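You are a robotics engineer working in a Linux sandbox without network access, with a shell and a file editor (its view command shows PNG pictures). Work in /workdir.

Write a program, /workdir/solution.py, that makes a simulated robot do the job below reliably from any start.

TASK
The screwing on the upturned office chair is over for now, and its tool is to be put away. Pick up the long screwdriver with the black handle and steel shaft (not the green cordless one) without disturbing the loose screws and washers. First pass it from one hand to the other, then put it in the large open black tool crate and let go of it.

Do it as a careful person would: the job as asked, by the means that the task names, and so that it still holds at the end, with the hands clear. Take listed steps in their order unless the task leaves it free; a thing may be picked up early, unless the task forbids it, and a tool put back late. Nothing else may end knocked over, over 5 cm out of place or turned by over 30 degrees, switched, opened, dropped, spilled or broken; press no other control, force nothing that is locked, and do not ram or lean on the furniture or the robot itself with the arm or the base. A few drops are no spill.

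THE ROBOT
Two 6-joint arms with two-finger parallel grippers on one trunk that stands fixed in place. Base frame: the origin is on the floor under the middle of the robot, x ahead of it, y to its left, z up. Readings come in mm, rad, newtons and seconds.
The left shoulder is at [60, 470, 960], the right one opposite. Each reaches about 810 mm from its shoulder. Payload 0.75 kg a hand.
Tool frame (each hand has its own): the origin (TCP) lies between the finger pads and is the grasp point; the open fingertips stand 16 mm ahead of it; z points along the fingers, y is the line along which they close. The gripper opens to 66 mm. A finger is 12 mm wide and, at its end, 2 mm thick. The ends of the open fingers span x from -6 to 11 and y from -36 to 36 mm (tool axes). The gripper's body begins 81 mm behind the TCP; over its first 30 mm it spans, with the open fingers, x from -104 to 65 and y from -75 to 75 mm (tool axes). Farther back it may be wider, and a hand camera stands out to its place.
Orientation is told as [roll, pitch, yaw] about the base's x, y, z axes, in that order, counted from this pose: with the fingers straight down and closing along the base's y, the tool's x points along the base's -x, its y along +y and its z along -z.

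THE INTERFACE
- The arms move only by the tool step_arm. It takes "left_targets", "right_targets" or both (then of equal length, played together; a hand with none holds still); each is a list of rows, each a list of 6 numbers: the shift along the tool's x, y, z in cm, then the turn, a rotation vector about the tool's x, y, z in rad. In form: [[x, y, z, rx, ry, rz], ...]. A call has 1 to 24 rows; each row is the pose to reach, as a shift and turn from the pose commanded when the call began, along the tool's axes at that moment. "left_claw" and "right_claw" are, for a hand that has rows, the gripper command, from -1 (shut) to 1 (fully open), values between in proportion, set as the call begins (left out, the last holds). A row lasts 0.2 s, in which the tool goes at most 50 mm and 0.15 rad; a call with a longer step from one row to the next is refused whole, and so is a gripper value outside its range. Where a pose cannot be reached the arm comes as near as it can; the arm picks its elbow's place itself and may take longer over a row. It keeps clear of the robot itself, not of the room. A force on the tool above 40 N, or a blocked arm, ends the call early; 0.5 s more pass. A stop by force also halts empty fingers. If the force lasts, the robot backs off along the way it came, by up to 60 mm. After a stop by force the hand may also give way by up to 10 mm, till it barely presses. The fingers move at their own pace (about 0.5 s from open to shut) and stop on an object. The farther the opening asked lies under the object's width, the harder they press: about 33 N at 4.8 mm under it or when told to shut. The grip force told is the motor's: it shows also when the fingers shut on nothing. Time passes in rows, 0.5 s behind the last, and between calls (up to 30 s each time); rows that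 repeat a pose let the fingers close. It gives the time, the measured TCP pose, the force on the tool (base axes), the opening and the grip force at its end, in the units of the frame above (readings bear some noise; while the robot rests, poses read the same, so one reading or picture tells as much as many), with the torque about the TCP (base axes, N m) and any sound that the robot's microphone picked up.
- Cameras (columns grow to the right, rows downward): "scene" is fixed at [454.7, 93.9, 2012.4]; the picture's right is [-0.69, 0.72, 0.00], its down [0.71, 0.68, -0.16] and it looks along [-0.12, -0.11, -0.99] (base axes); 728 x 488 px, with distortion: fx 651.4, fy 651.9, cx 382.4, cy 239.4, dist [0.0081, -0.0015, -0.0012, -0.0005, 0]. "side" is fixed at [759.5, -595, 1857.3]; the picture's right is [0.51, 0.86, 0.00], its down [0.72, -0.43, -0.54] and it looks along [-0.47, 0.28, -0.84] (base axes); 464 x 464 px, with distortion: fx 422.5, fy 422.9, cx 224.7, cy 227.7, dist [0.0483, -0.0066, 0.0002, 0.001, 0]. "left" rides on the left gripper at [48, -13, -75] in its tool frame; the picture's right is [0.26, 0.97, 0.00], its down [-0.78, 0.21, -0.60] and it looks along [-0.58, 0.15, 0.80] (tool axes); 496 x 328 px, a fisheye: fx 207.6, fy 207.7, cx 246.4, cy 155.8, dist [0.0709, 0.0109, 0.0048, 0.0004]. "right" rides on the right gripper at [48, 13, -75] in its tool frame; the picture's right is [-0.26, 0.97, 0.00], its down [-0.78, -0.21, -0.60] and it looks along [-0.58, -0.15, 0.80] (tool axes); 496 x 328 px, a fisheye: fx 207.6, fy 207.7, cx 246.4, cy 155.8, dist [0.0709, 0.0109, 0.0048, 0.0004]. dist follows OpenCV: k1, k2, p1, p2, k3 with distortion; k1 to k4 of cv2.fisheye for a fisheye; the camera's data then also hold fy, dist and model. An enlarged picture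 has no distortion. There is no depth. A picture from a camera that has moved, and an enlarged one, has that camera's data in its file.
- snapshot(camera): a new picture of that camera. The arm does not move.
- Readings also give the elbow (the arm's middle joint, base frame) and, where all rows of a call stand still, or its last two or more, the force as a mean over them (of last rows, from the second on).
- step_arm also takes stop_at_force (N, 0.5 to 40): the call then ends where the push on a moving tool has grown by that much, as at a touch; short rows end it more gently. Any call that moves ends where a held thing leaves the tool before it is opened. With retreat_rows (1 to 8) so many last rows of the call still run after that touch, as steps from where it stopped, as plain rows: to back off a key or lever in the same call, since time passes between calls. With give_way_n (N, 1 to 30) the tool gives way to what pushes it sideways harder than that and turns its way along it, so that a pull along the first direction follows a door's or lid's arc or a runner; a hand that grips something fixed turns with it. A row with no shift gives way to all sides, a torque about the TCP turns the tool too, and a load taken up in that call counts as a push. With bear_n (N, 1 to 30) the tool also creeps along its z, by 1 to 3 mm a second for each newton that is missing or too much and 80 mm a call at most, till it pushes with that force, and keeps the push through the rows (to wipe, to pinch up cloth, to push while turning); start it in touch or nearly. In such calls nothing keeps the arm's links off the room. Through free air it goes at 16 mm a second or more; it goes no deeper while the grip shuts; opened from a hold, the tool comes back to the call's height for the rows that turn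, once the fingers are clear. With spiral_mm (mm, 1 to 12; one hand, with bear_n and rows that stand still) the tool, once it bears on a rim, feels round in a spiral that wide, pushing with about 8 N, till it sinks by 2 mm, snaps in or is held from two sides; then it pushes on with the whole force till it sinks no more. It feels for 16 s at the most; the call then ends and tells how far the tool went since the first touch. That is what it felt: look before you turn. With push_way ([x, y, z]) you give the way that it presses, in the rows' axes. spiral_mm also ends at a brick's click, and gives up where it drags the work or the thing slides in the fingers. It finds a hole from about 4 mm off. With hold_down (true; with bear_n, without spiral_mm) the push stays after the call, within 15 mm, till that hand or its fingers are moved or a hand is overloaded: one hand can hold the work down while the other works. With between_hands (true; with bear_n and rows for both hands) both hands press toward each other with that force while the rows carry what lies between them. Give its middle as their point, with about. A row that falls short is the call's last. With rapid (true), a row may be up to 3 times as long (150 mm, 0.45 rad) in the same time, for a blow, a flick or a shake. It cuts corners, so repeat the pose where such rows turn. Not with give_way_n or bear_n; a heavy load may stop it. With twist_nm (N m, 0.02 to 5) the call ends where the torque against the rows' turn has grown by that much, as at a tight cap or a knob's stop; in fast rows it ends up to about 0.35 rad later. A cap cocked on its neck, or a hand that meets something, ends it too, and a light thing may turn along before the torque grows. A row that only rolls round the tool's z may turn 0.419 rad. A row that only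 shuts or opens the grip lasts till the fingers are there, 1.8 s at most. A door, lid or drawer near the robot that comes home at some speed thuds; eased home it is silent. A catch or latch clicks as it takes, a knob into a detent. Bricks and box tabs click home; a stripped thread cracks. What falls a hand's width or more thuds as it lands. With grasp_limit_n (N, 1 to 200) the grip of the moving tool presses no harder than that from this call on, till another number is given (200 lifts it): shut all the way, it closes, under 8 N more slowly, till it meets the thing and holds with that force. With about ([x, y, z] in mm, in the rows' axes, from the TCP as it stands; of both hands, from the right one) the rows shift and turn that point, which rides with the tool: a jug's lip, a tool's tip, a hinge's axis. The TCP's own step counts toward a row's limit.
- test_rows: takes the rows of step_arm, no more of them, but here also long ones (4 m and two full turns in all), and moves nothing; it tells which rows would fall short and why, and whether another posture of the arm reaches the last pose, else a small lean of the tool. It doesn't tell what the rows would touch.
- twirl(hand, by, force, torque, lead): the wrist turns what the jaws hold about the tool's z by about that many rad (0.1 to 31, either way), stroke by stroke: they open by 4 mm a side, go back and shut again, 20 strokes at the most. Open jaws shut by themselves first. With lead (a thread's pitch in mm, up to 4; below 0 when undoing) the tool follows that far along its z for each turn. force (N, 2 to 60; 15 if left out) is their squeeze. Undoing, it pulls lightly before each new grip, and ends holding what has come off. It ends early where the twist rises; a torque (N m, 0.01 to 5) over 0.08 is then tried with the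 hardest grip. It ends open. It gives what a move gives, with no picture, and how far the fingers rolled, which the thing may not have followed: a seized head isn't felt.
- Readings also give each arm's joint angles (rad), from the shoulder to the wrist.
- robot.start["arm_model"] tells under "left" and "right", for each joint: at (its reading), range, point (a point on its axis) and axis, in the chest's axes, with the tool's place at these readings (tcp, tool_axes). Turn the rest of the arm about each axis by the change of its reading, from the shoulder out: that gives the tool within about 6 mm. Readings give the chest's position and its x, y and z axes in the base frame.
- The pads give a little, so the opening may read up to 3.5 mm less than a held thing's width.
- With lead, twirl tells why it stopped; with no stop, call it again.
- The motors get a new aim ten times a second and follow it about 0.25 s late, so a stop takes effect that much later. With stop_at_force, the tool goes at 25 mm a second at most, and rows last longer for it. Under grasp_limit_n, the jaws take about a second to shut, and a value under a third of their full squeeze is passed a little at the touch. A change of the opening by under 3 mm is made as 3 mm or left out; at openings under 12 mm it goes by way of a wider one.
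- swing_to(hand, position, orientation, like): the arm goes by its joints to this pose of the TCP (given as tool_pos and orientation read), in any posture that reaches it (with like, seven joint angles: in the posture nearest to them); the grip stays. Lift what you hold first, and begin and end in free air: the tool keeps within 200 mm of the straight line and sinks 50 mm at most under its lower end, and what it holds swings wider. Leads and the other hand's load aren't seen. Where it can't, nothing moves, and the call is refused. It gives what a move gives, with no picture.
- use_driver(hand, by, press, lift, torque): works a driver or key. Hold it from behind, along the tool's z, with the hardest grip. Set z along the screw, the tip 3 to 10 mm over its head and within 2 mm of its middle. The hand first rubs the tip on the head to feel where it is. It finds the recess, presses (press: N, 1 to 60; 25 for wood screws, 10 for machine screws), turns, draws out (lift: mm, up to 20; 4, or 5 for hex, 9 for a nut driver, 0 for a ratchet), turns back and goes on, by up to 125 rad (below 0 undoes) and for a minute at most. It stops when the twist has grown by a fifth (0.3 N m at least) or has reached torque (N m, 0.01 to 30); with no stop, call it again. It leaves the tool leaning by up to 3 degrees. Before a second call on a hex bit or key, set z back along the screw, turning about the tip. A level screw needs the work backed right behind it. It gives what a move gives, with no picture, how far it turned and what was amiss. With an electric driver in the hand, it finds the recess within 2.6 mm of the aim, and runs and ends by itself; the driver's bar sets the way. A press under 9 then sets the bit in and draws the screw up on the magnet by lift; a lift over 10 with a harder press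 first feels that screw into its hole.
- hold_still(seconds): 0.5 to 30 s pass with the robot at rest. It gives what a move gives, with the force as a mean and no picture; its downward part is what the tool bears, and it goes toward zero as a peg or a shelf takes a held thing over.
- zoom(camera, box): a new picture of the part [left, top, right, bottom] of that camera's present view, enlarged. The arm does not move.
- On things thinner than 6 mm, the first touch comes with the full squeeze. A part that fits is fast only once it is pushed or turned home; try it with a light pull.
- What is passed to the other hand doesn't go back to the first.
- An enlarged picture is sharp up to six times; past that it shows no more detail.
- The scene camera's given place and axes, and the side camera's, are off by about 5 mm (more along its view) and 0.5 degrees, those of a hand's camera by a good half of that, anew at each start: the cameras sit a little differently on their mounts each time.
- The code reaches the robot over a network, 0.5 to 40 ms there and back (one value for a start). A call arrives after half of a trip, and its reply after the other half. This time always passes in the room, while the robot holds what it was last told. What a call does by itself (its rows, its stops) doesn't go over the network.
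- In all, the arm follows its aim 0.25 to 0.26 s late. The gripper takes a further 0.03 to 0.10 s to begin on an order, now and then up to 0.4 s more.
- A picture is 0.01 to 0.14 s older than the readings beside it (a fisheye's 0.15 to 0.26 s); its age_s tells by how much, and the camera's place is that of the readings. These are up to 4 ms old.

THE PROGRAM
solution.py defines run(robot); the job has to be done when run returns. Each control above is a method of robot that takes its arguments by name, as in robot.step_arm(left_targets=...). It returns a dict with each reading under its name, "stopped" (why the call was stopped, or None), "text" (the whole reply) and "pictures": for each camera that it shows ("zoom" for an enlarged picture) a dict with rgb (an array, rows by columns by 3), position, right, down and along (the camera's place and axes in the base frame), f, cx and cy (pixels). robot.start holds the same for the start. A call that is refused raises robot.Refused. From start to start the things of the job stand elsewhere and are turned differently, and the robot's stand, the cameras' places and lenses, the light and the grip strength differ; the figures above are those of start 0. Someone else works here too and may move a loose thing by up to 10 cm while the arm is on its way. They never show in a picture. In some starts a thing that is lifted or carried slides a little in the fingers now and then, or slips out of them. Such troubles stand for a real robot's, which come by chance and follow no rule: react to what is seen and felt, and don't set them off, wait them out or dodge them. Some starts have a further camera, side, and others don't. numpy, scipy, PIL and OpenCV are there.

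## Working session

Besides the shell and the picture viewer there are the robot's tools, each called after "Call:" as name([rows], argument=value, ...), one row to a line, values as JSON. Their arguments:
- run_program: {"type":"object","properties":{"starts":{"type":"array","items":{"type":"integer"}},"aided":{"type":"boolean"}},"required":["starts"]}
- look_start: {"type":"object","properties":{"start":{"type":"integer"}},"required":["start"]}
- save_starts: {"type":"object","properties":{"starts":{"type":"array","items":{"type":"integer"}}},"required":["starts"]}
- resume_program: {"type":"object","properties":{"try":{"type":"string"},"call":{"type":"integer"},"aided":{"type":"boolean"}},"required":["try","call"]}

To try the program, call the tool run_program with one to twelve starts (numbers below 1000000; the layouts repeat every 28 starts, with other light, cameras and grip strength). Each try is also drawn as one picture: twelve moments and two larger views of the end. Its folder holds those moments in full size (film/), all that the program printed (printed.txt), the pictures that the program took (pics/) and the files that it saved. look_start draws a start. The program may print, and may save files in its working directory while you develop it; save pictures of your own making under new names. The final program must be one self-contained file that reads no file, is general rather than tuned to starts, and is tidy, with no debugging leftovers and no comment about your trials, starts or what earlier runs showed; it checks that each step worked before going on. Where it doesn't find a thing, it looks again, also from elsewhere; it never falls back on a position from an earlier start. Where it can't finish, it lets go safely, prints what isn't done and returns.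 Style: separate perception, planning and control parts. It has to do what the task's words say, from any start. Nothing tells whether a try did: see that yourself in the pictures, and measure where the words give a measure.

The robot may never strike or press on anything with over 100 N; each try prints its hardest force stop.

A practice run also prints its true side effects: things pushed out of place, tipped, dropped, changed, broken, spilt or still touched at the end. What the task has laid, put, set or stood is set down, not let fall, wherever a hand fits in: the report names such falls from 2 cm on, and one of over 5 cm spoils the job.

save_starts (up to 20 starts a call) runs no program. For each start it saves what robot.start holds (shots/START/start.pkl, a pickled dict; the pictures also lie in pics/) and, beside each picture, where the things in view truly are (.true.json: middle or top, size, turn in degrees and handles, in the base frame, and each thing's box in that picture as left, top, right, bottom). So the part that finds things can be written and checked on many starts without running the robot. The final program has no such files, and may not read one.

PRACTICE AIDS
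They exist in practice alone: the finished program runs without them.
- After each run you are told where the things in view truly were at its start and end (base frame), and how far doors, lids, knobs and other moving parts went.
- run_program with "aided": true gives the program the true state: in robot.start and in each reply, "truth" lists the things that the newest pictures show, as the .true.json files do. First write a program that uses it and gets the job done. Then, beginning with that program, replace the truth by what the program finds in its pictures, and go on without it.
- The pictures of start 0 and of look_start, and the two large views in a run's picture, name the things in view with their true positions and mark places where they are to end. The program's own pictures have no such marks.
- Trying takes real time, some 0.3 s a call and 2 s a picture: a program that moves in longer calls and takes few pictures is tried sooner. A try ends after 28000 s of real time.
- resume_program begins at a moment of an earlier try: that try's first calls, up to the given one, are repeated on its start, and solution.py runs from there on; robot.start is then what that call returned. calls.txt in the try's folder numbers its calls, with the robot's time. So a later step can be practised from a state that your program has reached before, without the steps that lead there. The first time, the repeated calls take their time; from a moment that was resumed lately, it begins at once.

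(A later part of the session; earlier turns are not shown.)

View /workdir/dev/m1.png

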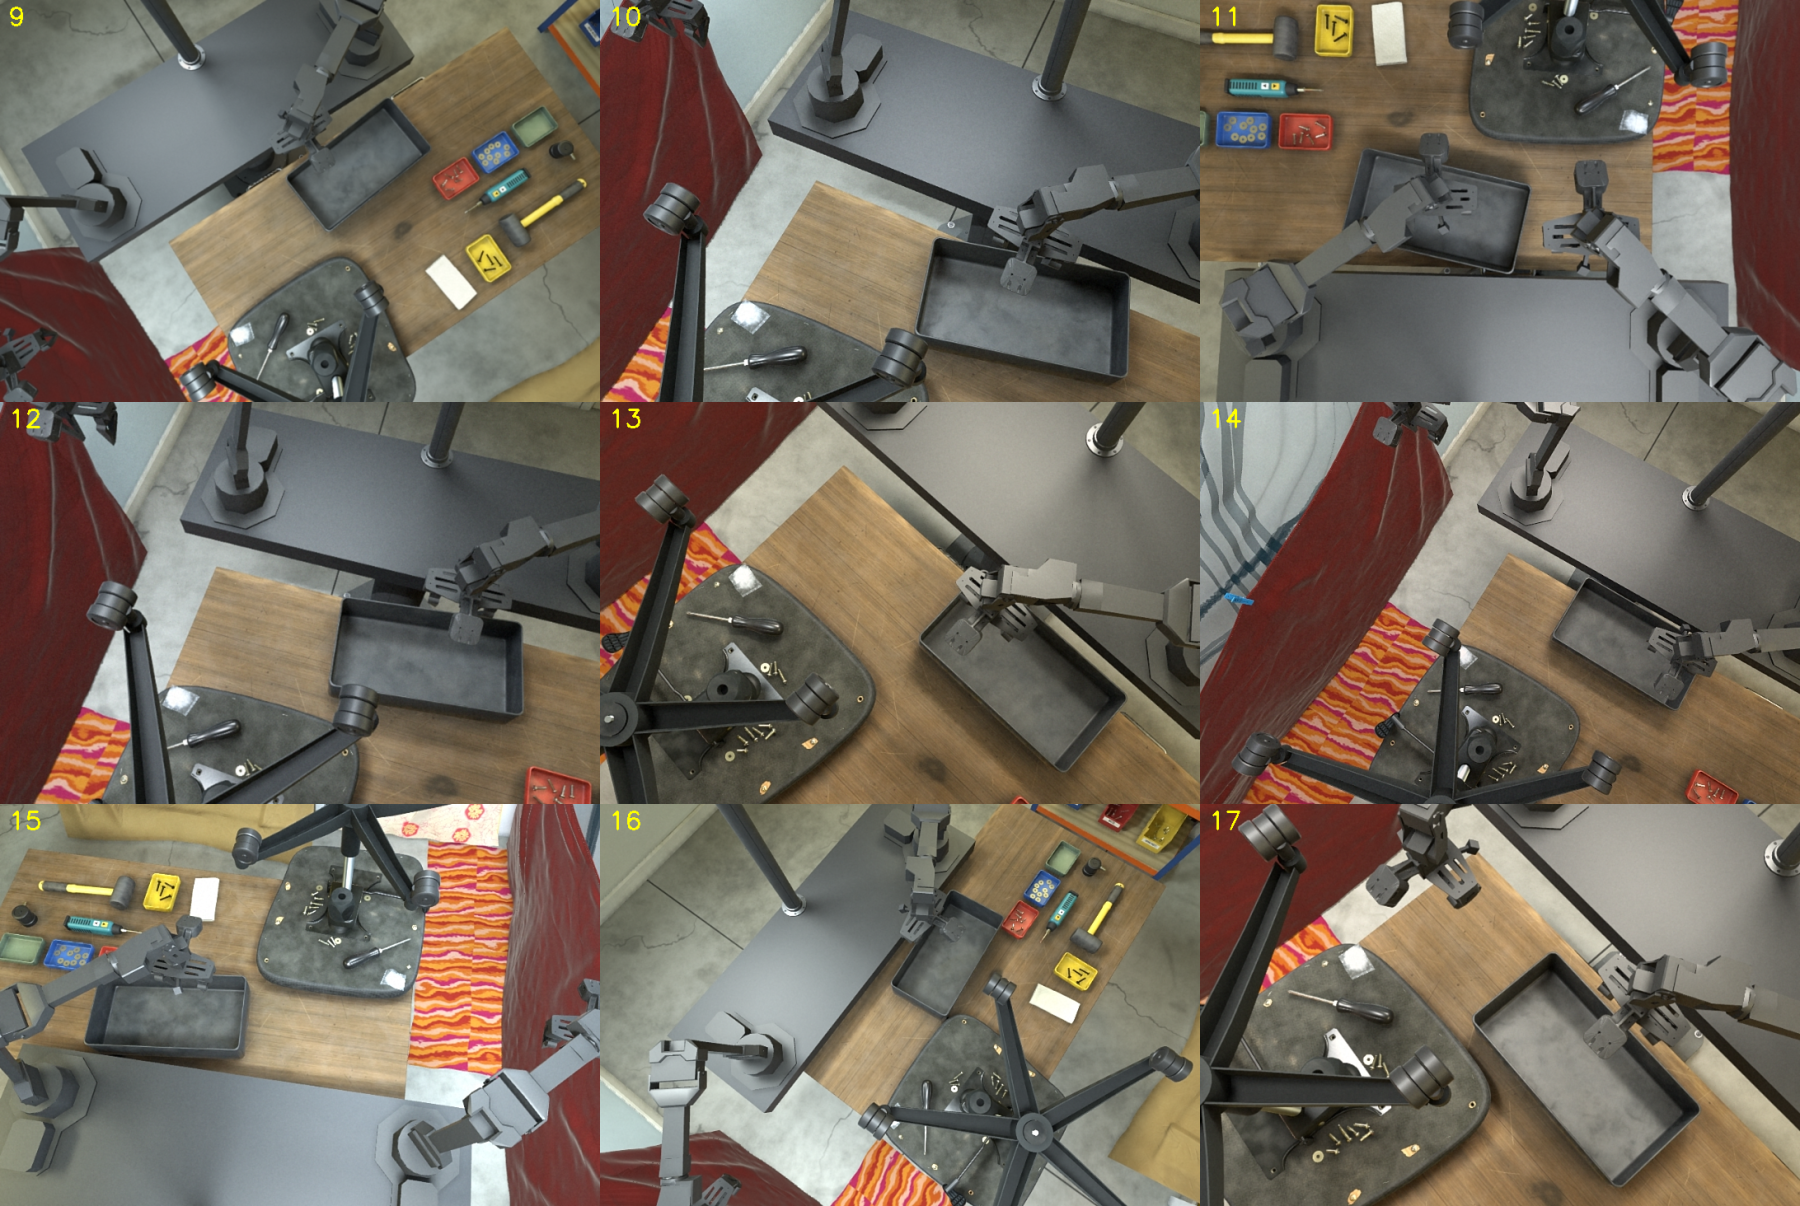

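View /workdir/dev/m2.png

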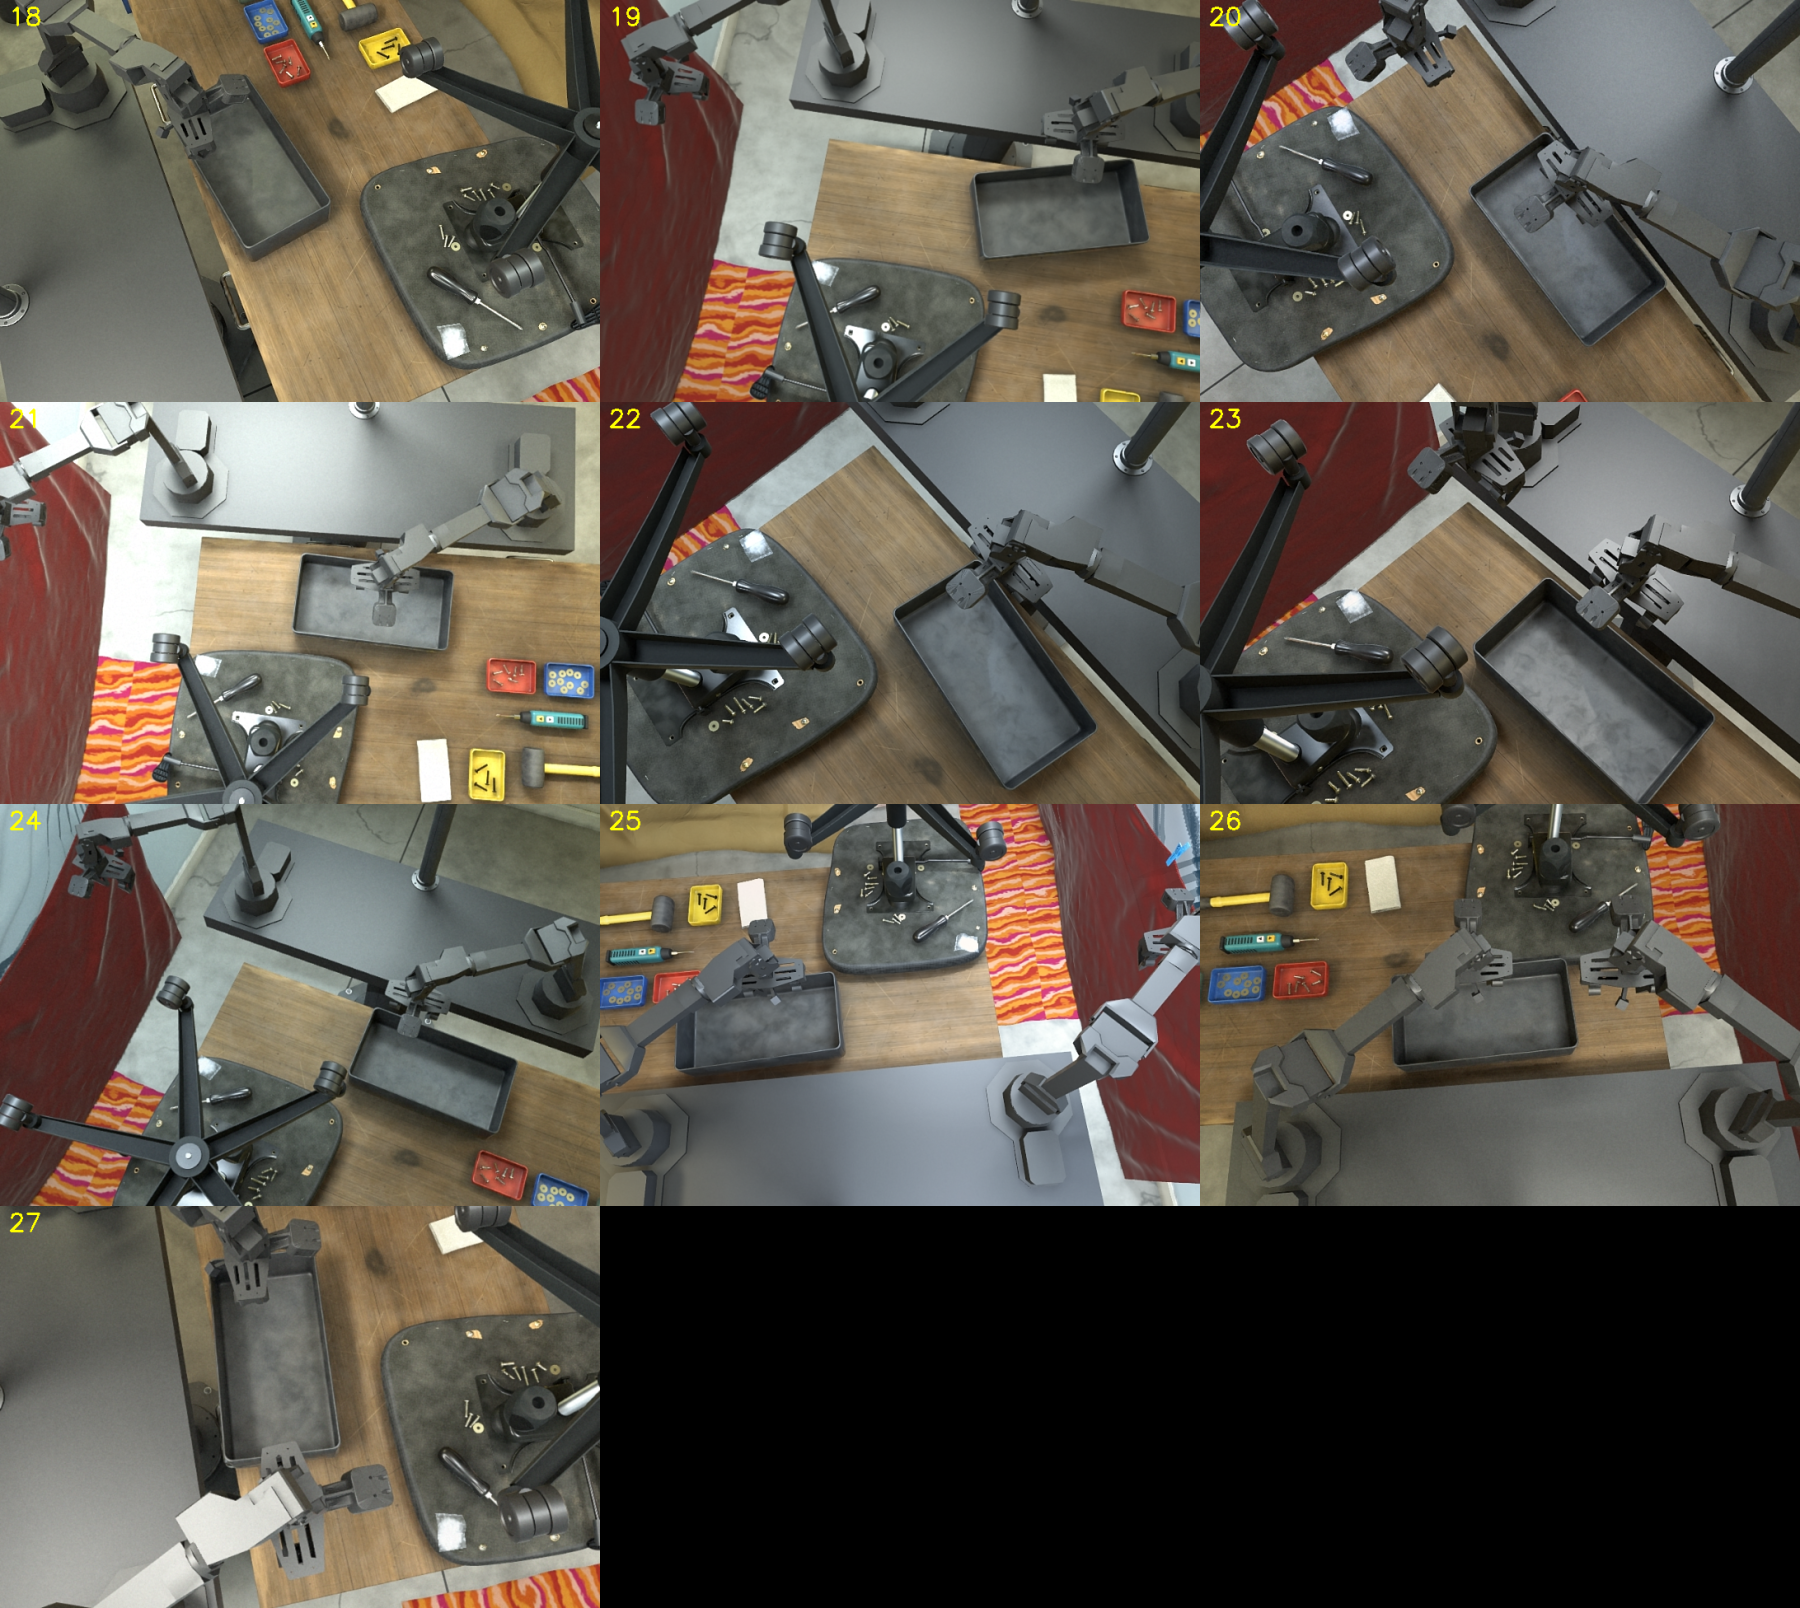

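```bash
cd /workdir; python3 - <<'E'
import pickle, json, numpy as np
for s in range(40):
    d=pickle.load(open(f'shots/{s}/start.pkl','rb'))
    t=json.load(open(f'shots/{s}/pics/000_scene.true.json'))['things']
    print(s, list(d['pictures']), 'cam',d['pictures']['scene']['position'], 'L',d['left_tool_pos'],'R',d['right_tool_pos'],d['chest position'])
    for o in t:
        if 'size' in o: print('     ',o['name'],o['centre'],o['size'],o['yaw'],o['tilt'],o['foot_top_z'],o.get('handles',''))
E
```

```text
0 ['scene', 'right', 'left', 'side'] cam [ 454.7   93.9 2012.4] L [271.6, 102.2, 1079.5] R [306.1, -741.5, 1075.9] [0.0, -0.0, 960.0]
      black screwdriver [593.0, -320.0, 838.0] [36.0, 32.0, 222.0] -147.0 88 [818.0, 858.0] [[558.0, -267.0, 840.0]]
      open tool crate [319.0, 208.0, 800.0] [420.0, 220.0, 100.0] 92.0 0 [750.0, 850.0] 
      castor [547.0, -4.0, 1269.0] [50.0, 18.0, 73.0] -90.0 0 [1232.0, 1305.0] 
1 ['scene', 'right', 'left', 'side'] cam [ 498.7 -352.  2016.2] L [287.8, 38.2, 1077.0] R [257.4, -774.9, 1024.5] [-0.0, -0.0, 960.1]
      black screwdriver [643.0, -370.0, 838.0] [36.0, 32.0, 222.0] -147.0 88 [818.0, 858.0] [[609.0, -316.0, 840.0]]
      open tool crate [332.0, 86.0, 800.0] [420.0, 220.0, 100.0] -87.0 0 [750.0, 850.0] 
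      castor [597.0, -54.0, 1269.0] [50.0, 18.0, 73.0] -90.0 0 [1232.0, 1305.0] 
2 ['scene', 'right', 'left', 'side'] cam [ 167.5 -299.7 1967.2] L [353.4, 24.1, 1034.5] R [208.5, -693.5, 1117.9] [0.1, -0.1, 959.8]
      black screwdriver [643.0, -370.0, 838.0] [36.0, 32.0, 222.0] -147.0 88 [818.0, 858.0] [[609.0, -316.0, 840.0]]
      open tool crate [313.0, 102.0, 800.0] [420.0, 220.0, 100.0] 87.0 0 [750.0, 850.0] 
      castor [597.0, -54.0, 1269.0] [50.0, 18.0, 73.0] -90.0 0 [1232.0, 1305.0] 
      cross-head screw [708.0, -60.0, 815.0] [12.0, 12.0, 29.0] -90.0 0 [800.0, 829.0] 
      long cross-head screw [656.0, -208.0, 829.0] [12.0, 12.0, 34.0] -37.0 84 [820.0, 838.0] 
      cross-head screw [654.0, -231.0, 829.0] [12.0, 12.0, 29.0] -62.0 83 [820.0, 839.0] 
3 ['scene', 'right', 'left', 'side'] cam [ 625.8  192.9 1859.7] L [282.0, 69.5, 1082.3] R [319.8, -270.5, 1135.8] [0.1, -0.0, 960.1]
      black screwdriver [593.0, -320.0, 838.0] [36.0, 32.0, 222.0] -147.0 88 [818.0, 858.0] [[558.0, -267.0, 840.0]]
      open tool crate [303.0, 84.0, 800.0] [420.0, 220.0, 100.0] 90.0 0 [750.0, 850.0] 
      castor [496.0, -365.0, 1269.0] [50.0, 18.0, 73.0] -90.0 0 [1232.0, 1305.0] 
      castor [547.0, -4.0, 1269.0] [50.0, 18.0, 73.0] -90.0 0 [1232.0, 1305.0] 
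      cross-head screw [565.0, -415.0, 815.0] [12.0, 12.0, 29.0] -90.0 0 [800.0, 829.0] 
      cross-head screw [604.0, -181.0, 829.0] [12.0, 12.0, 29.0] -62.0 83 [820.0, 839.0] 
      cross-head screw [615.0, -187.0, 829.0] [12.0, 12.0, 29.0] -78.0 83 [820.0, 839.0] 
      long cross-head screw [606.0, -158.0, 829.0] [12.0, 12.0, 34.0] -37.0 84 [820.0, 838.0] 
      washer [619.0, -199.0, 826.0] [20.0, 18.0, 1.0] -90.0 0 [825.0, 826.0] 
4 ['scene', 'right', 'left', 'side'] cam [ 680.5  -69.6 2020.9] L [313.9, 164.9, 1115.6] R [327.1, -718.9, 1074.5] [-0.1, -0.2, 960.0]
      black screwdriver [643.0, -270.0, 838.0] [36.0, 32.0, 222.0] -147.0 88 [818.0, 858.0] [[609.0, -216.0, 840.0]]
      open tool crate [342.0, 224.0, 800.0] [420.0, 220.0, 100.0] 92.0 0 [750.0, 850.0] 
      castor [597.0, 46.0, 1269.0] [50.0, 18.0, 73.0] -90.0 0 [1232.0, 1305.0] 
5 ['scene', 'right', 'left', 'side'] cam [ 638.8 -288.5 2026.2] L [270.6, 103.9, 1075.2] R [301.4, -741.1, 1022.4] [0.1, -0.0, 959.8]
      black screwdriver [693.0, -320.0, 838.0] [36.0, 32.0, 222.0] -147.0 88 [818.0, 858.0] [[658.0, -267.0, 840.0]]
      open tool crate [352.0, 180.0, 800.0] [420.0, 220.0, 100.0] -91.0 0 [750.0, 850.0] 
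      castor [647.0, -4.0, 1269.0] [50.0, 18.0, 73.0] -90.0 0 [1232.0, 1305.0] 
6 ['scene', 'right', 'left', 'side'] cam [ 655.5  194.3 1885.5] L [340.0, 98.8, 1034.7] R [296.5, -194.1, 1125.0] [0.0, 0.1, 959.9]
      black screwdriver [643.0, -270.0, 838.0] [36.0, 32.0, 222.0] -147.0 88 [818.0, 858.0] [[608.0, -217.0, 840.0]]
      open tool crate [325.0, 138.0, 800.0] [420.0, 220.0, 100.0] -82.0 0 [750.0, 850.0] 
      castor [546.0, -315.0, 1269.0] [50.0, 18.0, 73.0] -90.0 0 [1232.0, 1305.0] 
      castor [597.0, 46.0, 1269.0] [50.0, 18.0, 73.0] -90.0 0 [1232.0, 1305.0] 
      long cross-head screw [656.0, -108.0, 829.0] [12.0, 12.0, 34.0] -37.0 84 [820.0, 838.0] 
      cross-head screw [708.0, 40.0, 815.0] [12.0, 12.0, 29.0] -90.0 0 [800.0, 829.0] 
      cross-head screw [654.0, -131.0, 829.0] [12.0, 12.0, 29.0] -62.0 83 [820.0, 839.0] 
7 ['scene', 'right', 'left', 'side'] cam [ 675.  -231.8 2011.4] L [282.1, 67.8, 1072.5] R [279.1, -759.9, 1023.8] [-0.1, 0.2, 960.0]
      black screwdriver [693.0, -320.0, 838.0] [36.0, 32.0, 222.0] -147.0 88 [818.0, 858.0] [[659.0, -266.0, 840.0]]
      open tool crate [388.0, 89.0, 800.0] [420.0, 220.0, 100.0] -77.0 0 [750.0, 850.0] 
      castor [647.0, -4.0, 1269.0] [50.0, 18.0, 73.0] -90.0 0 [1232.0, 1305.0] 
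8 ['scene', 'right', 'left', 'side'] cam [ 341.6 -296.3 1901.6] L [346.8, 72.5, 1035.0] R [288.9, -205.1, 1121.9] [0.0, -0.2, 960.2]
      black screwdriver [593.0, -320.0, 838.0] [36.0, 32.0, 222.0] -147.0 88 [818.0, 858.0] [[558.0, -267.0, 840.0]]
      open tool crate [346.0, 60.0, 800.0] [420.0, 220.0, 100.0] 92.0 0 [750.0, 850.0] 
      castor [496.0, -365.0, 1269.0] [50.0, 18.0, 73.0] -90.0 0 [1232.0, 1305.0] 
      castor [547.0, -4.0, 1269.0] [50.0, 18.0, 73.0] -90.0 0 [1232.0, 1305.0] 
      cross-head screw [658.0, -10.0, 815.0] [12.0, 12.0, 29.0] -90.0 0 [800.0, 829.0] 
      long cross-head screw [606.0, -158.0, 829.0] [12.0, 12.0, 34.0] -37.0 84 [820.0, 838.0] 
      cross-head screw [604.0, -181.0, 829.0] [12.0, 12.0, 29.0] -62.0 83 [820.0, 839.0] 
      cross-head screw [615.0, -187.0, 829.0] [12.0, 12.0, 29.0] -78.0 83 [820.0, 839.0] 
      washer [619.0, -199.0, 826.0] [20.0, 18.0, 1.0] -90.0 0 [825.0, 826.0] 
      cross-head screw [709.0, -87.0, 829.0] [12.0, 12.0, 29.0] 62.0 83 [820.0, 839.0] 
      cross-head screw [704.0, -108.0, 829.0] [12.0, 12.0, 29.0] 18.0 83 [820.0, 839.0] 
9 ['scene', 'right', 'left', 'side'] cam [ 490.4   10.9 2069.2] L [264.3, 119.2, 1082.0] R [333.2, -709.5, 1024.6] [-0.2, -0.0, 960.0]
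      black screwdriver [693.0, -270.0, 838.0] [36.0, 32.0, 222.0] -147.0 88 [818.0, 858.0] [[659.0, -216.0, 840.0]]
      open tool crate [372.0, 256.0, 800.0] [420.0, 220.0, 100.0] 96.0 0 [750.0, 850.0] 
      castor [647.0, 46.0, 1269.0] [50.0, 18.0, 73.0] -90.0 0 [1232.0, 1305.0] 
10 ['scene', 'right', 'left', 'side'] cam [ 766.1   74.1 1941.5] L [343.7, 85.3, 1034.4] R [229.4, -678.8, 1126.2] [-0.0, -0.3, 960.1]
      black screwdriver [693.0, -320.0, 838.0] [36.0, 32.0, 222.0] -147.0 88 [818.0, 858.0] [[658.0, -267.0, 840.0]]
      open tool crate [362.0, 129.0, 800.0] [420.0, 220.0, 100.0] -77.0 0 [750.0, 850.0] 
      castor [647.0, -4.0, 1269.0] [50.0, 18.0, 73.0] -90.0 0 [1232.0, 1305.0] 
11 ['scene', 'right', 'left', 'side'] cam [ 299.7  -87.  1946.8] L [349.9, 58.4, 1034.1] R [290.6, -203.4, 1135.6] [-0.2, 0.0, 960.0]
      black screwdriver [643.0, -320.0, 838.0] [36.0, 32.0, 222.0] -147.0 88 [818.0, 858.0] [[608.0, -267.0, 840.0]]
      open tool crate [334.0, 99.0, 800.0] [420.0, 220.0, 100.0] 79.0 0 [750.0, 850.0] 
      castor [546.0, -365.0, 1269.0] [50.0, 18.0, 73.0] -90.0 0 [1232.0, 1305.0] 
      castor [597.0, -4.0, 1269.0] [50.0, 18.0, 73.0] -90.0 0 [1232.0, 1305.0] 
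      long cross-head screw [656.0, -158.0, 829.0] [12.0, 12.0, 34.0] -37.0 84 [820.0, 838.0] 
      cross-head screw [708.0, -10.0, 815.0] [12.0, 12.0, 29.0] -90.0 0 [800.0, 829.0] 
      cross-head screw [654.0, -181.0, 829.0] [12.0, 12.0, 29.0] -62.0 83 [820.0, 839.0] 
      cross-head screw [665.0, -187.0, 829.0] [12.0, 12.0, 29.0] -78.0 83 [820.0, 839.0] 
12 ['scene', 'right', 'left', 'side'] cam [ 807.4  -66.3 1929.5] L [343.8, 84.3, 1035.8] R [208.6, -694.5, 1138.0] [0.3, -0.2, 960.3]
      black screwdriver [693.0, -370.0, 838.0] [36.0, 32.0, 222.0] -147.0 88 [818.0, 858.0] [[659.0, -316.0, 840.0]]
      open tool crate [370.0, 76.0, 800.0] [420.0, 220.0, 100.0] -84.0 0 [750.0, 850.0] 
      castor [647.0, -54.0, 1269.0] [50.0, 18.0, 73.0] -90.0 0 [1232.0, 1305.0] 
13 ['scene', 'right', 'left', 'side'] cam [ 567.8  110.7 2022.6] L [342.1, 92.5, 1035.4] R [310.4, -736.3, 1098.2] [0.1, -0.1, 960.0]
      black screwdriver [693.0, -320.0, 838.0] [36.0, 32.0, 222.0] -147.0 88 [818.0, 858.0] [[659.0, -266.0, 840.0]]
      open tool crate [337.0, 209.0, 800.0] [420.0, 220.0, 100.0] 90.0 0 [750.0, 850.0] 
      castor [647.0, -4.0, 1269.0] [50.0, 18.0, 73.0] -90.0 0 [1232.0, 1305.0] 
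14 ['scene', 'right', 'left', 'side'] cam [ 583.9 -215.7 1967.5] L [344.7, 79.9, 1035.1] R [206.6, -695.6, 1148.2] [0.1, 0.1, 960.0]
      black screwdriver [693.0, -320.0, 838.0] [36.0, 32.0, 222.0] -147.0 88 [818.0, 858.0] [[658.0, -267.0, 840.0]]
      open tool crate [321.0, 29.0, 800.0] [420.0, 220.0, 100.0] -91.0 0 [750.0, 850.0] 
      castor [647.0, -4.0, 1269.0] [50.0, 18.0, 73.0] -90.0 0 [1232.0, 1305.0] 
15 ['scene', 'right', 'left', 'side'] cam [ -48.9 -233.5 1992. ] L [332.7, 121.2, 1035.5] R [305.9, -737.3, 1025.5] [0.1, -0.0, 960.1]
      black screwdriver [593.0, -320.0, 838.0] [36.0, 32.0, 222.0] -147.0 88 [818.0, 858.0] [[558.0, -267.0, 840.0]]
      open tool crate [325.0, 238.0, 800.0] [420.0, 220.0, 100.0] -84.0 0 [750.0, 850.0] 
      castor [547.0, -4.0, 1269.0] [50.0, 18.0, 73.0] -90.0 0 [1232.0, 1305.0] 
      long cross-head screw [606.0, -158.0, 829.0] [12.0, 12.0, 34.0] -37.0 84 [820.0, 838.0] 
      cross-head screw [463.0, 450.0, 758.0] [12.0, 12.0, 29.0] -82.0 83 [749.0, 768.0] 
16 ['scene', 'right', 'left', 'side'] cam [ 522.1 -278.2 2016.4] L [280.0, 77.0, 1092.6] R [284.3, -756.3, 1025.0] [-0.1, -0.1, 960.0]
      black screwdriver [593.0, -320.0, 838.0] [36.0, 32.0, 222.0] -147.0 88 [818.0, 858.0] [[559.0, -266.0, 840.0]]
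      open tool crate [343.0, 173.0, 800.0] [420.0, 220.0, 100.0] -86.0 0 [750.0, 850.0] 
      castor [547.0, -4.0, 1269.0] [50.0, 18.0, 73.0] -90.0 0 [1232.0, 1305.0] 
17 ['scene', 'right', 'left', 'side'] cam [ 624.5   78.6 1889. ] L [351.8, 42.4, 1033.9] R [422.9, -315.8, 1056.4] [-0.1, -0.2, 959.9]
      black screwdriver [693.0, -370.0, 838.0] [36.0, 32.0, 222.0] -147.0 88 [818.0, 858.0] [[659.0, -316.0, 840.0]]
      open tool crate [416.0, 34.0, 800.0] [420.0, 220.0, 100.0] -91.0 0 [750.0, 850.0] 
      castor [596.0, -415.0, 1269.0] [50.0, 18.0, 73.0] -90.0 0 [1232.0, 1305.0] 
      cross-head screw [665.0, -465.0, 815.0] [12.0, 12.0, 29.0] -90.0 0 [800.0, 829.0] 
      cross-head screw [704.0, -231.0, 829.0] [12.0, 12.0, 29.0] -62.0 83 [820.0, 839.0] 
      cross-head screw [715.0, -237.0, 829.0] [12.0, 12.0, 29.0] -77.0 83 [820.0, 839.0] 
      long cross-head screw [706.0, -208.0, 829.0] [12.0, 12.0, 34.0] -37.0 84 [820.0, 838.0] 
      washer [719.0, -249.0, 826.0] [20.0, 18.0, 1.0] -90.0 0 [825.0, 826.0] 
      castor [647.0, -54.0, 1269.0] [50.0, 18.0, 73.0] -90.0 0 [1232.0, 1305.0] 
18 ['scene', 'right', 'left', 'side'] cam [ 263.7 -521.1 1988.4] L [279.7, 76.4, 1070.3] R [278.0, -760.8, 1023.6] [0.1, -0.0, 960.0]
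      black screwdriver [693.0, -370.0, 838.0] [36.0, 32.0, 222.0] -147.0 88 [818.0, 858.0] [[659.0, -316.0, 840.0]]
      open tool crate [371.0, 137.0, 800.0] [420.0, 220.0, 100.0] -82.0 0 [750.0, 850.0] 
      castor [647.0, -54.0, 1269.0] [50.0, 18.0, 73.0] -90.0 0 [1232.0, 1305.0] 
19 ['scene', 'right', 'left', 'side'] cam [ 665.6 -197.1 2042.4] L [282.8, 65.0, 1097.8] R [278.0, -760.4, 1024.9] [0.2, 0.1, 960.2]
      black screwdriver [693.0, -370.0, 838.0] [36.0, 32.0, 222.0] -147.0 88 [818.0, 858.0] [[659.0, -316.0, 840.0]]
      open tool crate [363.0, 139.0, 800.0] [420.0, 220.0, 100.0] -76.0 0 [750.0, 850.0] 
      castor [647.0, -54.0, 1269.0] [50.0, 18.0, 73.0] -90.0 0 [1232.0, 1305.0] 
20 ['scene', 'right', 'left', 'side'] cam [ 458.1   53.2 1933.7] L [290.0, 11.4, 1035.0] R [357.9, -323.9, 1070.4] [0.1, -0.0, 960.2]
      black screwdriver [643.0, -370.0, 838.0] [36.0, 32.0, 222.0] -147.0 88 [818.0, 858.0] [[608.0, -317.0, 840.0]]
      open tool crate [316.0, 67.0, 800.0] [420.0, 220.0, 100.0] 91.0 0 [750.0, 850.0] 
      castor [546.0, -415.0, 1269.0] [50.0, 18.0, 73.0] -90.0 0 [1232.0, 1305.0] 
      cross-head screw [615.0, -465.0, 815.0] [12.0, 12.0, 29.0] -90.0 0 [800.0, 829.0] 
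      cross-head screw [654.0, -231.0, 829.0] [12.0, 12.0, 29.0] -62.0 83 [820.0, 839.0] 
      castor [597.0, -54.0, 1269.0] [50.0, 18.0, 73.0] -90.0 0 [1232.0, 1305.0] 
      cross-head screw [665.0, -237.0, 829.0] [12.0, 12.0, 29.0] -78.0 83 [820.0, 839.0] 
      long cross-head screw [656.0, -208.0, 829.0] [12.0, 12.0, 34.0] -37.0 84 [820.0, 838.0] 
      washer [669.0, -249.0, 826.0] [20.0, 18.0, 1.0] -90.0 0 [825.0, 826.0] 
21 ['scene', 'right', 'left', 'side'] cam [ 589.9  -77.7 2333.3] L [349.4, 60.1, 1034.3] R [266.9, -770.4, 1087.8] [-0.0, -0.1, 959.9]
      black screwdriver [643.0, -320.0, 838.0] [36.0, 32.0, 222.0] -147.0 88 [818.0, 858.0] [[608.0, -267.0, 840.0]]
      open tool crate [360.0, 58.0, 800.0] [420.0, 220.0, 100.0] 87.0 0 [750.0, 850.0] 
      castor [597.0, -4.0, 1269.0] [50.0, 18.0, 73.0] -90.0 0 [1232.0, 1305.0] 
      cross-head screw [708.0, -10.0, 815.0] [12.0, 12.0, 29.0] -90.0 0 [800.0, 829.0] 
      long cross-head screw [656.0, -158.0, 829.0] [12.0, 12.0, 34.0] -37.0 84 [820.0, 838.0] 
      cross-head screw [654.0, -181.0, 829.0] [12.0, 12.0, 29.0] -62.0 83 [820.0, 839.0] 
      cross-head screw [665.0, -187.0, 829.0] [12.0, 12.0, 29.0] -78.0 83 [820.0, 839.0] 
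22 ['scene', 'right', 'left', 'side'] cam [ 587.1  187.3 1963.9] L [285.8, 50.8, 1071.1] R [293.5, -750.8, 1091.6] [0.2, -0.1, 960.0]
      black screwdriver [643.0, -320.0, 838.0] [36.0, 32.0, 222.0] -147.0 88 [818.0, 858.0] [[609.0, -266.0, 840.0]]
      open tool crate [355.0, 151.0, 800.0] [420.0, 220.0, 100.0] 83.0 0 [750.0, 850.0] 
      castor [597.0, -4.0, 1269.0] [50.0, 18.0, 73.0] -90.0 0 [1232.0, 1305.0] 
23 ['scene', 'right', 'left', 'side'] cam [ 679.7  149.3 1840.5] L [290.3, 9.6, 1034.8] R [324.8, -264.0, 1129.4] [-0.1, 0.0, 960.2]
      black screwdriver [643.0, -370.0, 838.0] [36.0, 32.0, 222.0] -147.0 88 [818.0, 858.0] [[608.0, -317.0, 840.0]]
      open tool crate [356.0, 23.0, 800.0] [420.0, 220.0, 100.0] 90.0 0 [750.0, 850.0] 
      castor [546.0, -415.0, 1269.0] [50.0, 18.0, 73.0] -90.0 0 [1232.0, 1305.0] 
      castor [597.0, -54.0, 1269.0] [50.0, 18.0, 73.0] -90.0 0 [1232.0, 1305.0] 
24 ['scene', 'right', 'left', 'side'] cam [ 932.7   79.9 2301.7] L [339.6, 99.2, 1034.6] R [310.2, -736.5, 1087.0] [0.1, -0.0, 959.9]
      black screwdriver [693.0, -320.0, 838.0] [36.0, 32.0, 222.0] -147.0 88 [818.0, 858.0] [[659.0, -266.0, 840.0]]
      open tool crate [390.0, 204.0, 800.0] [420.0, 220.0, 100.0] 89.0 0 [750.0, 850.0] 
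      castor [647.0, -4.0, 1269.0] [50.0, 18.0, 73.0] -90.0 0 [1232.0, 1305.0] 
25 ['scene', 'right', 'left', 'side'] cam [ -56.  -171.1 1969.9] L [339.2, 102.7, 1035.7] R [301.8, -739.6, 1077.2] [-0.2, 0.0, 959.9]
      black screwdriver [593.0, -320.0, 838.0] [36.0, 32.0, 222.0] -147.0 88 [818.0, 858.0] [[558.0, -267.0, 840.0]]
      open tool crate [335.0, 204.0, 800.0] [420.0, 220.0, 100.0] -87.0 0 [750.0, 850.0] 
      castor [547.0, -4.0, 1269.0] [50.0, 18.0, 73.0] -90.0 0 [1232.0, 1305.0] 
      long cross-head screw [606.0, -158.0, 829.0] [12.0, 12.0, 34.0] -37.0 84 [820.0, 838.0] 
      cross-head screw [604.0, -181.0, 829.0] [12.0, 12.0, 29.0] -62.0 83 [820.0, 839.0] 
      cross-head screw [615.0, -187.0, 829.0] [12.0, 12.0, 29.0] -78.0 83 [820.0, 839.0] 
26 ['scene', 'right', 'left', 'side'] cam [  54.    -7.  1857.1] L [348.5, 64.6, 1034.7] R [289.3, -204.4, 1107.3] [0.1, 0.1, 959.9]
      black screwdriver [593.0, -270.0, 838.0] [36.0, 32.0, 222.0] -147.0 88 [818.0, 858.0] [[559.0, -216.0, 840.0]]
      open tool crate [342.0, 49.0, 800.0] [420.0, 220.0, 100.0] 92.0 0 [750.0, 850.0] 
      castor [496.0, -315.0, 1269.0] [50.0, 18.0, 73.0] -90.0 0 [1232.0, 1305.0] 
      castor [547.0, 46.0, 1269.0] [50.0, 18.0, 73.0] -90.0 0 [1232.0, 1305.0] 
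      long cross-head screw [606.0, -108.0, 829.0] [12.0, 12.0, 34.0] -37.0 84 [820.0, 838.0] 
      cross-head screw [658.0, 40.0, 815.0] [12.0, 12.0, 29.0] -90.0 0 [800.0, 829.0] 
      cross-head screw [604.0, -131.0, 829.0] [12.0, 12.0, 29.0] -62.0 83 [820.0, 839.0] 
      cross-head screw [615.0, -137.0, 829.0] [12.0, 12.0, 29.0] -77.0 83 [820.0, 839.0] 
      washer [619.0, -149.0, 826.0] [20.0, 18.0, 1.0] -90.0 0 [825.0, 826.0] 
      cross-head screw [709.0, -37.0, 829.0] [12.0, 12.0, 29.0] 62.0 83 [820.0, 839.0] 
      cross-head screw [704.0, -58.0, 829.0] [12.0, 12.0, 29.0] 18.0 83 [820.0, 839.0] 
      cross-head screw [723.0, -60.0, 829.0] [12.0, 12.0, 29.0] -11.0 83 [820.0, 839.0] 
27 ['scene', 'right', 'left', 'side'] cam [ 369.1 -408.8 1877.6] L [352.2, 38.4, 1034.4] R [345.8, -357.5, 1142.2] [0.2, 0.0, 959.9]
      black screwdriver [693.0, -370.0, 838.0] [36.0, 32.0, 222.0] -147.0 88 [818.0, 858.0] [[659.0, -316.0, 840.0]]
      open tool crate [360.0, -19.0, 800.0] [420.0, 220.0, 100.0] 85.0 0 [750.0, 850.0] 
      castor [596.0, -415.0, 1269.0] [50.0, 18.0, 73.0] -90.0 0 [1232.0, 1305.0] 
      castor [647.0, -54.0, 1269.0] [50.0, 18.0, 73.0] -90.0 0 [1232.0, 1305.0] 
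28 ['scene', 'right', 'left', 'side'] cam [ 335.7  470.3 2257.6] L [274.4, 94.4, 1067.9] R [354.0, -223.0, 1072.7] [0.1, 0.1, 959.8]
      black screwdriver [593.0, -320.0, 838.0] [36.0, 32.0, 222.0] -147.0 88 [818.0, 858.0] [[558.0, -267.0, 840.0]]
      open tool crate [319.0, 208.0, 800.0] [420.0, 220.0, 100.0] 92.0 0 [750.0, 850.0] 
      castor [496.0, -365.0, 1269.0] [50.0, 18.0, 73.0] -90.0 0 [1232.0, 1305.0] 
      cross-head screw [604.0, -181.0, 829.0] [12.0, 12.0, 29.0] -62.0 83 [820.0, 839.0] 
      long cross-head screw [606.0, -158.0, 829.0] [12.0, 12.0, 34.0] -37.0 84 [820.0, 838.0] 
      castor [547.0, -4.0, 1269.0] [50.0, 18.0, 73.0] -90.0 0 [1232.0, 1305.0] 
      cross-head screw [615.0, -187.0, 829.0] [12.0, 12.0, 29.0] -78.0 83 [820.0, 839.0] 
      washer [619.0, -199.0, 826.0] [20.0, 18.0, 1.0] -90.0 0 [825.0, 826.0] 
      gas lift [770.0, -203.0, 992.0] [28.0, 28.0, 290.0] -90.0 0 [847.0, 1137.0] 
      five-star base [786.0, -217.0, 1209.0] [616.0, 608.0, 84.0] -90.0 0 [1167.0, 1251.0] 
29 ['scene', 'right', 'left', 'side'] cam [ 669.6  186.7 1875.3] L [352.0, 39.9, 1034.6] R [339.7, -244.2, 1106.1] [0.1, 0.0, 960.0]
      black screwdriver [643.0, -370.0, 838.0] [36.0, 32.0, 222.0] -147.0 88 [818.0, 858.0] [[608.0, -317.0, 840.0]]
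      open tool crate [332.0, 86.0, 800.0] [420.0, 220.0, 100.0] -87.0 0 [750.0, 850.0] 
      castor [546.0, -415.0, 1269.0] [50.0, 18.0, 73.0] -90.0 0 [1232.0, 1305.0] 
      castor [597.0, -54.0, 1269.0] [50.0, 18.0, 73.0] -90.0 0 [1232.0, 1305.0] 
      cross-head screw [654.0, -231.0, 829.0] [12.0, 12.0, 29.0] -62.0 83 [820.0, 839.0] 
      long cross-head screw [656.0, -208.0, 829.0] [12.0, 12.0, 34.0] -37.0 84 [820.0, 838.0] 
      cross-head screw [708.0, -60.0, 815.0] [12.0, 12.0, 29.0] -90.0 0 [800.0, 829.0] 
      cross-head screw [665.0, -237.0, 829.0] [12.0, 12.0, 29.0] -78.0 83 [820.0, 839.0] 
      washer [669.0, -249.0, 826.0] [20.0, 18.0, 1.0] -90.0 0 [825.0, 826.0] 
30 ['scene', 'right', 'left', 'side'] cam [ 422.6 -206.5 2308.5] L [284.0, 61.1, 1096.6] R [289.7, -204.0, 1142.9] [-0.0, -0.0, 960.0]
      black screwdriver [643.0, -370.0, 838.0] [36.0, 32.0, 222.0] -147.0 88 [818.0, 858.0] [[608.0, -317.0, 840.0]]
      open tool crate [313.0, 102.0, 800.0] [420.0, 220.0, 100.0] 87.0 0 [750.0, 850.0] 
      castor [546.0, -415.0, 1269.0] [50.0, 18.0, 73.0] -90.0 0 [1232.0, 1305.0] 
      castor [597.0, -54.0, 1269.0] [50.0, 18.0, 73.0] -90.0 0 [1232.0, 1305.0] 
31 ['scene', 'right', 'left', 'side'] cam [ 206.2   70.  2275.8] L [344.2, 85.0, 1034.7] R [280.3, -217.2, 1130.3] [-0.0, 0.0, 959.8]
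      black screwdriver [593.0, -320.0, 838.0] [36.0, 32.0, 222.0] -147.0 88 [818.0, 858.0] [[558.0, -267.0, 840.0]]
      open tool crate [303.0, 84.0, 800.0] [420.0, 220.0, 100.0] 90.0 0 [750.0, 850.0] 
      castor [496.0, -365.0, 1269.0] [50.0, 18.0, 73.0] -90.0 0 [1232.0, 1305.0] 
      castor [547.0, -4.0, 1269.0] [50.0, 18.0, 73.0] -90.0 0 [1232.0, 1305.0] 
      cross-head screw [658.0, -10.0, 815.0] [12.0, 12.0, 29.0] -90.0 0 [800.0, 829.0] 
      long cross-head screw [606.0, -158.0, 829.0] [12.0, 12.0, 34.0] -37.0 84 [820.0, 838.0] 
      cross-head screw [604.0, -181.0, 829.0] [12.0, 12.0, 29.0] -62.0 83 [820.0, 839.0] 
      cross-head screw [615.0, -187.0, 829.0] [12.0, 12.0, 29.0] -78.0 83 [820.0, 839.0] 
      washer [619.0, -199.0, 826.0] [20.0, 18.0, 1.0] -90.0 0 [825.0, 826.0] 
32 ['scene', 'right', 'left', 'side'] cam [ 478.  -233.4 2052.3] L [317.0, 158.8, 1036.4] R [325.9, -717.3, 1023.2] [0.1, 0.0, 960.0]
      black screwdriver [643.0, -270.0, 838.0] [36.0, 32.0, 222.0] -147.0 88 [818.0, 858.0] [[609.0, -216.0, 840.0]]
      open tool crate [342.0, 224.0, 800.0] [420.0, 220.0, 100.0] 92.0 0 [750.0, 850.0] 
      castor [597.0, 46.0, 1269.0] [50.0, 18.0, 73.0] -90.0 0 [1232.0, 1305.0] 
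33 ['scene', 'right', 'left', 'side'] cam [ 337.4 -554.5 1974.5] L [280.0, 76.2, 1092.6] R [302.6, -742.1, 1073.6] [-0.1, 0.1, 959.8]
      black screwdriver [693.0, -320.0, 838.0] [36.0, 32.0, 222.0] -147.0 88 [818.0, 858.0] [[658.0, -267.0, 840.0]]
      open tool crate [352.0, 180.0, 800.0] [420.0, 220.0, 100.0] -91.0 0 [750.0, 850.0] 
      castor [647.0, -4.0, 1269.0] [50.0, 18.0, 73.0] -90.0 0 [1232.0, 1305.0] 
34 ['scene', 'right', 'left', 'side'] cam [  51.9 -207.7 1984.7] L [336.2, 110.9, 1035.0] R [302.0, -740.7, 1024.0] [0.0, -0.0, 959.9]
      black screwdriver [643.0, -270.0, 838.0] [36.0, 32.0, 222.0] -147.0 88 [818.0, 858.0] [[609.0, -216.0, 840.0]]
      open tool crate [325.0, 138.0, 800.0] [420.0, 220.0, 100.0] -81.0 0 [750.0, 850.0] 
      castor [597.0, 46.0, 1269.0] [50.0, 18.0, 73.0] -90.0 0 [1232.0, 1305.0] 
      long cross-head screw [656.0, -108.0, 829.0] [12.0, 12.0, 34.0] -37.0 84 [820.0, 838.0] 
      cross-head screw [708.0, 40.0, 815.0] [12.0, 12.0, 29.0] -90.0 0 [800.0, 829.0] 
      cross-head screw [654.0, -131.0, 829.0] [12.0, 12.0, 29.0] -62.0 83 [820.0, 839.0] 
35 ['scene', 'right', 'left', 'side'] cam [ 573.4  135.5 1914.1] L [288.1, 37.1, 1078.5] R [277.0, -220.5, 1158.5] [0.1, -0.0, 960.1]
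      black screwdriver [693.0, -320.0, 838.0] [36.0, 32.0, 222.0] -147.0 88 [818.0, 858.0] [[658.0, -267.0, 840.0]]
      open tool crate [388.0, 89.0, 800.0] [420.0, 220.0, 100.0] -77.0 0 [750.0, 850.0] 
      castor [596.0, -365.0, 1269.0] [50.0, 18.0, 73.0] -90.0 0 [1232.0, 1305.0] 
      castor [647.0, -4.0, 1269.0] [50.0, 18.0, 73.0] -90.0 0 [1232.0, 1305.0] 
36 ['scene', 'right', 'left', 'side'] cam [  73.3 -169.7 1881.6] L [289.6, 18.3, 1034.6] R [348.1, -341.9, 1126.3] [0.0, -0.0, 960.1]
      black screwdriver [593.0, -320.0, 838.0] [36.0, 32.0, 222.0] -147.0 88 [818.0, 858.0] [[558.0, -267.0, 840.0]]
      open tool crate [346.0, 60.0, 800.0] [420.0, 220.0, 100.0] 92.0 0 [750.0, 850.0] 
      castor [496.0, -365.0, 1269.0] [50.0, 18.0, 73.0] -90.0 0 [1232.0, 1305.0] 
      castor [547.0, -4.0, 1269.0] [50.0, 18.0, 73.0] -90.0 0 [1232.0, 1305.0] 
      long cross-head screw [606.0, -158.0, 829.0] [12.0, 12.0, 34.0] -37.0 84 [820.0, 838.0] 
      cross-head screw [604.0, -181.0, 829.0] [12.0, 12.0, 29.0] -62.0 83 [820.0, 839.0] 
      cross-head screw [658.0, -10.0, 815.0] [12.0, 12.0, 29.0] -90.0 0 [800.0, 829.0] 
      washer [619.0, -199.0, 826.0] [20.0, 18.0, 1.0] -90.0 0 [825.0, 826.0] 
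      cross-head screw [615.0, -187.0, 829.0] [12.0, 12.0, 29.0] -78.0 83 [820.0, 839.0] 
37 ['scene', 'right', 'left', 'side'] cam [ 316.2   21.4 2061.6] L [326.8, 136.3, 1036.0] R [334.5, -710.8, 1069.5] [0.0, -0.0, 959.8]
      black screwdriver [693.0, -270.0, 838.0] [36.0, 32.0, 222.0] -147.0 88 [818.0, 858.0] [[659.0, -216.0, 840.0]]
      open tool crate [372.0, 256.0, 800.0] [420.0, 220.0, 100.0] 96.0 0 [750.0, 850.0] 
      castor [647.0, 46.0, 1269.0] [50.0, 18.0, 73.0] -90.0 0 [1232.0, 1305.0] 
38 ['scene', 'right', 'left', 'side'] cam [ 459.3  297.  2315.9] L [283.1, 62.3, 1080.6] R [289.1, -752.3, 1024.9] [-0.1, -0.3, 960.0]
      black screwdriver [693.0, -320.0, 838.0] [36.0, 32.0, 222.0] -147.0 88 [818.0, 858.0] [[659.0, -266.0, 840.0]]
      open tool crate [362.0, 129.0, 800.0] [420.0, 220.0, 100.0] -77.0 0 [750.0, 850.0] 
      castor [647.0, -4.0, 1269.0] [50.0, 18.0, 73.0] -90.0 0 [1232.0, 1305.0] 
39 ['scene', 'right', 'left', 'side'] cam [ 100.7 -327.3 1991.1] L [348.9, 61.7, 1034.4] R [273.9, -765.1, 1064.4] [-0.1, 0.1, 960.1]
      black screwdriver [643.0, -320.0, 838.0] [36.0, 32.0, 222.0] -147.0 88 [818.0, 858.0] [[608.0, -267.0, 840.0]]
      open tool crate [334.0, 99.0, 800.0] [420.0, 220.0, 100.0] 79.0 0 [750.0, 850.0] 
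      castor [597.0, -4.0, 1269.0] [50.0, 18.0, 73.0] -90.0 0 [1232.0, 1305.0] 
      cross-head screw [708.0, -10.0, 815.0] [12.0, 12.0, 29.0] -90.0 0 [800.0, 829.0] 
      long cross-head screw [656.0, -158.0, 829.0] [12.0, 12.0, 34.0] -37.0 84 [820.0, 838.0] 
      cross-head screw [654.0, -181.0, 829.0] [12.0, 12.0, 29.0] -62.0 83 [820.0, 839.0] 
```

```bash
cd /workdir; cat > solution.py <<'E'
import numpy as np, inspect
def run(robot):
    print([a for a in dir(robot) if not a.startswith('_')])
    print(robot.start.get('truth'))
    r=robot.zoom(camera='scene', box=[95,190,235,290]); print(r['text']); print({k:(v if k!='rgb' else v.shape) for k,v in r['pictures']['zoom'].items()})
    r=robot.zoom(camera='side', box=[230,290,400,450])
    r=robot.zoom(camera='side', box=[0,100,200,370])
    r=robot.zoom(camera='right', box=[120,40,380,240]);print({k:(v if k!='rgb' else v.shape) for k,v in r['pictures']['zoom'].items()})
    r=robot.snapshot(camera='right'); print(r['text'], list(r))
    r=robot.test_rows(right_targets=[[0,20,0,0,0,0],[0,40,0,0,0,0],[-50,40,0,0,0,0]]); print(r['text'], list(r))
    r=robot.step_arm(right_targets=[[0,4*k,0,0,0,0] for k in range(1,11)], right_claw=-1); print(r['text'], list(r), list(r['pictures']))
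    r=robot.hold_still(seconds=1); print(r['text'])
    r=robot.snapshot(camera='right')
    r=robot.snapshot(camera='side')
E
```

```text
(no output)
```

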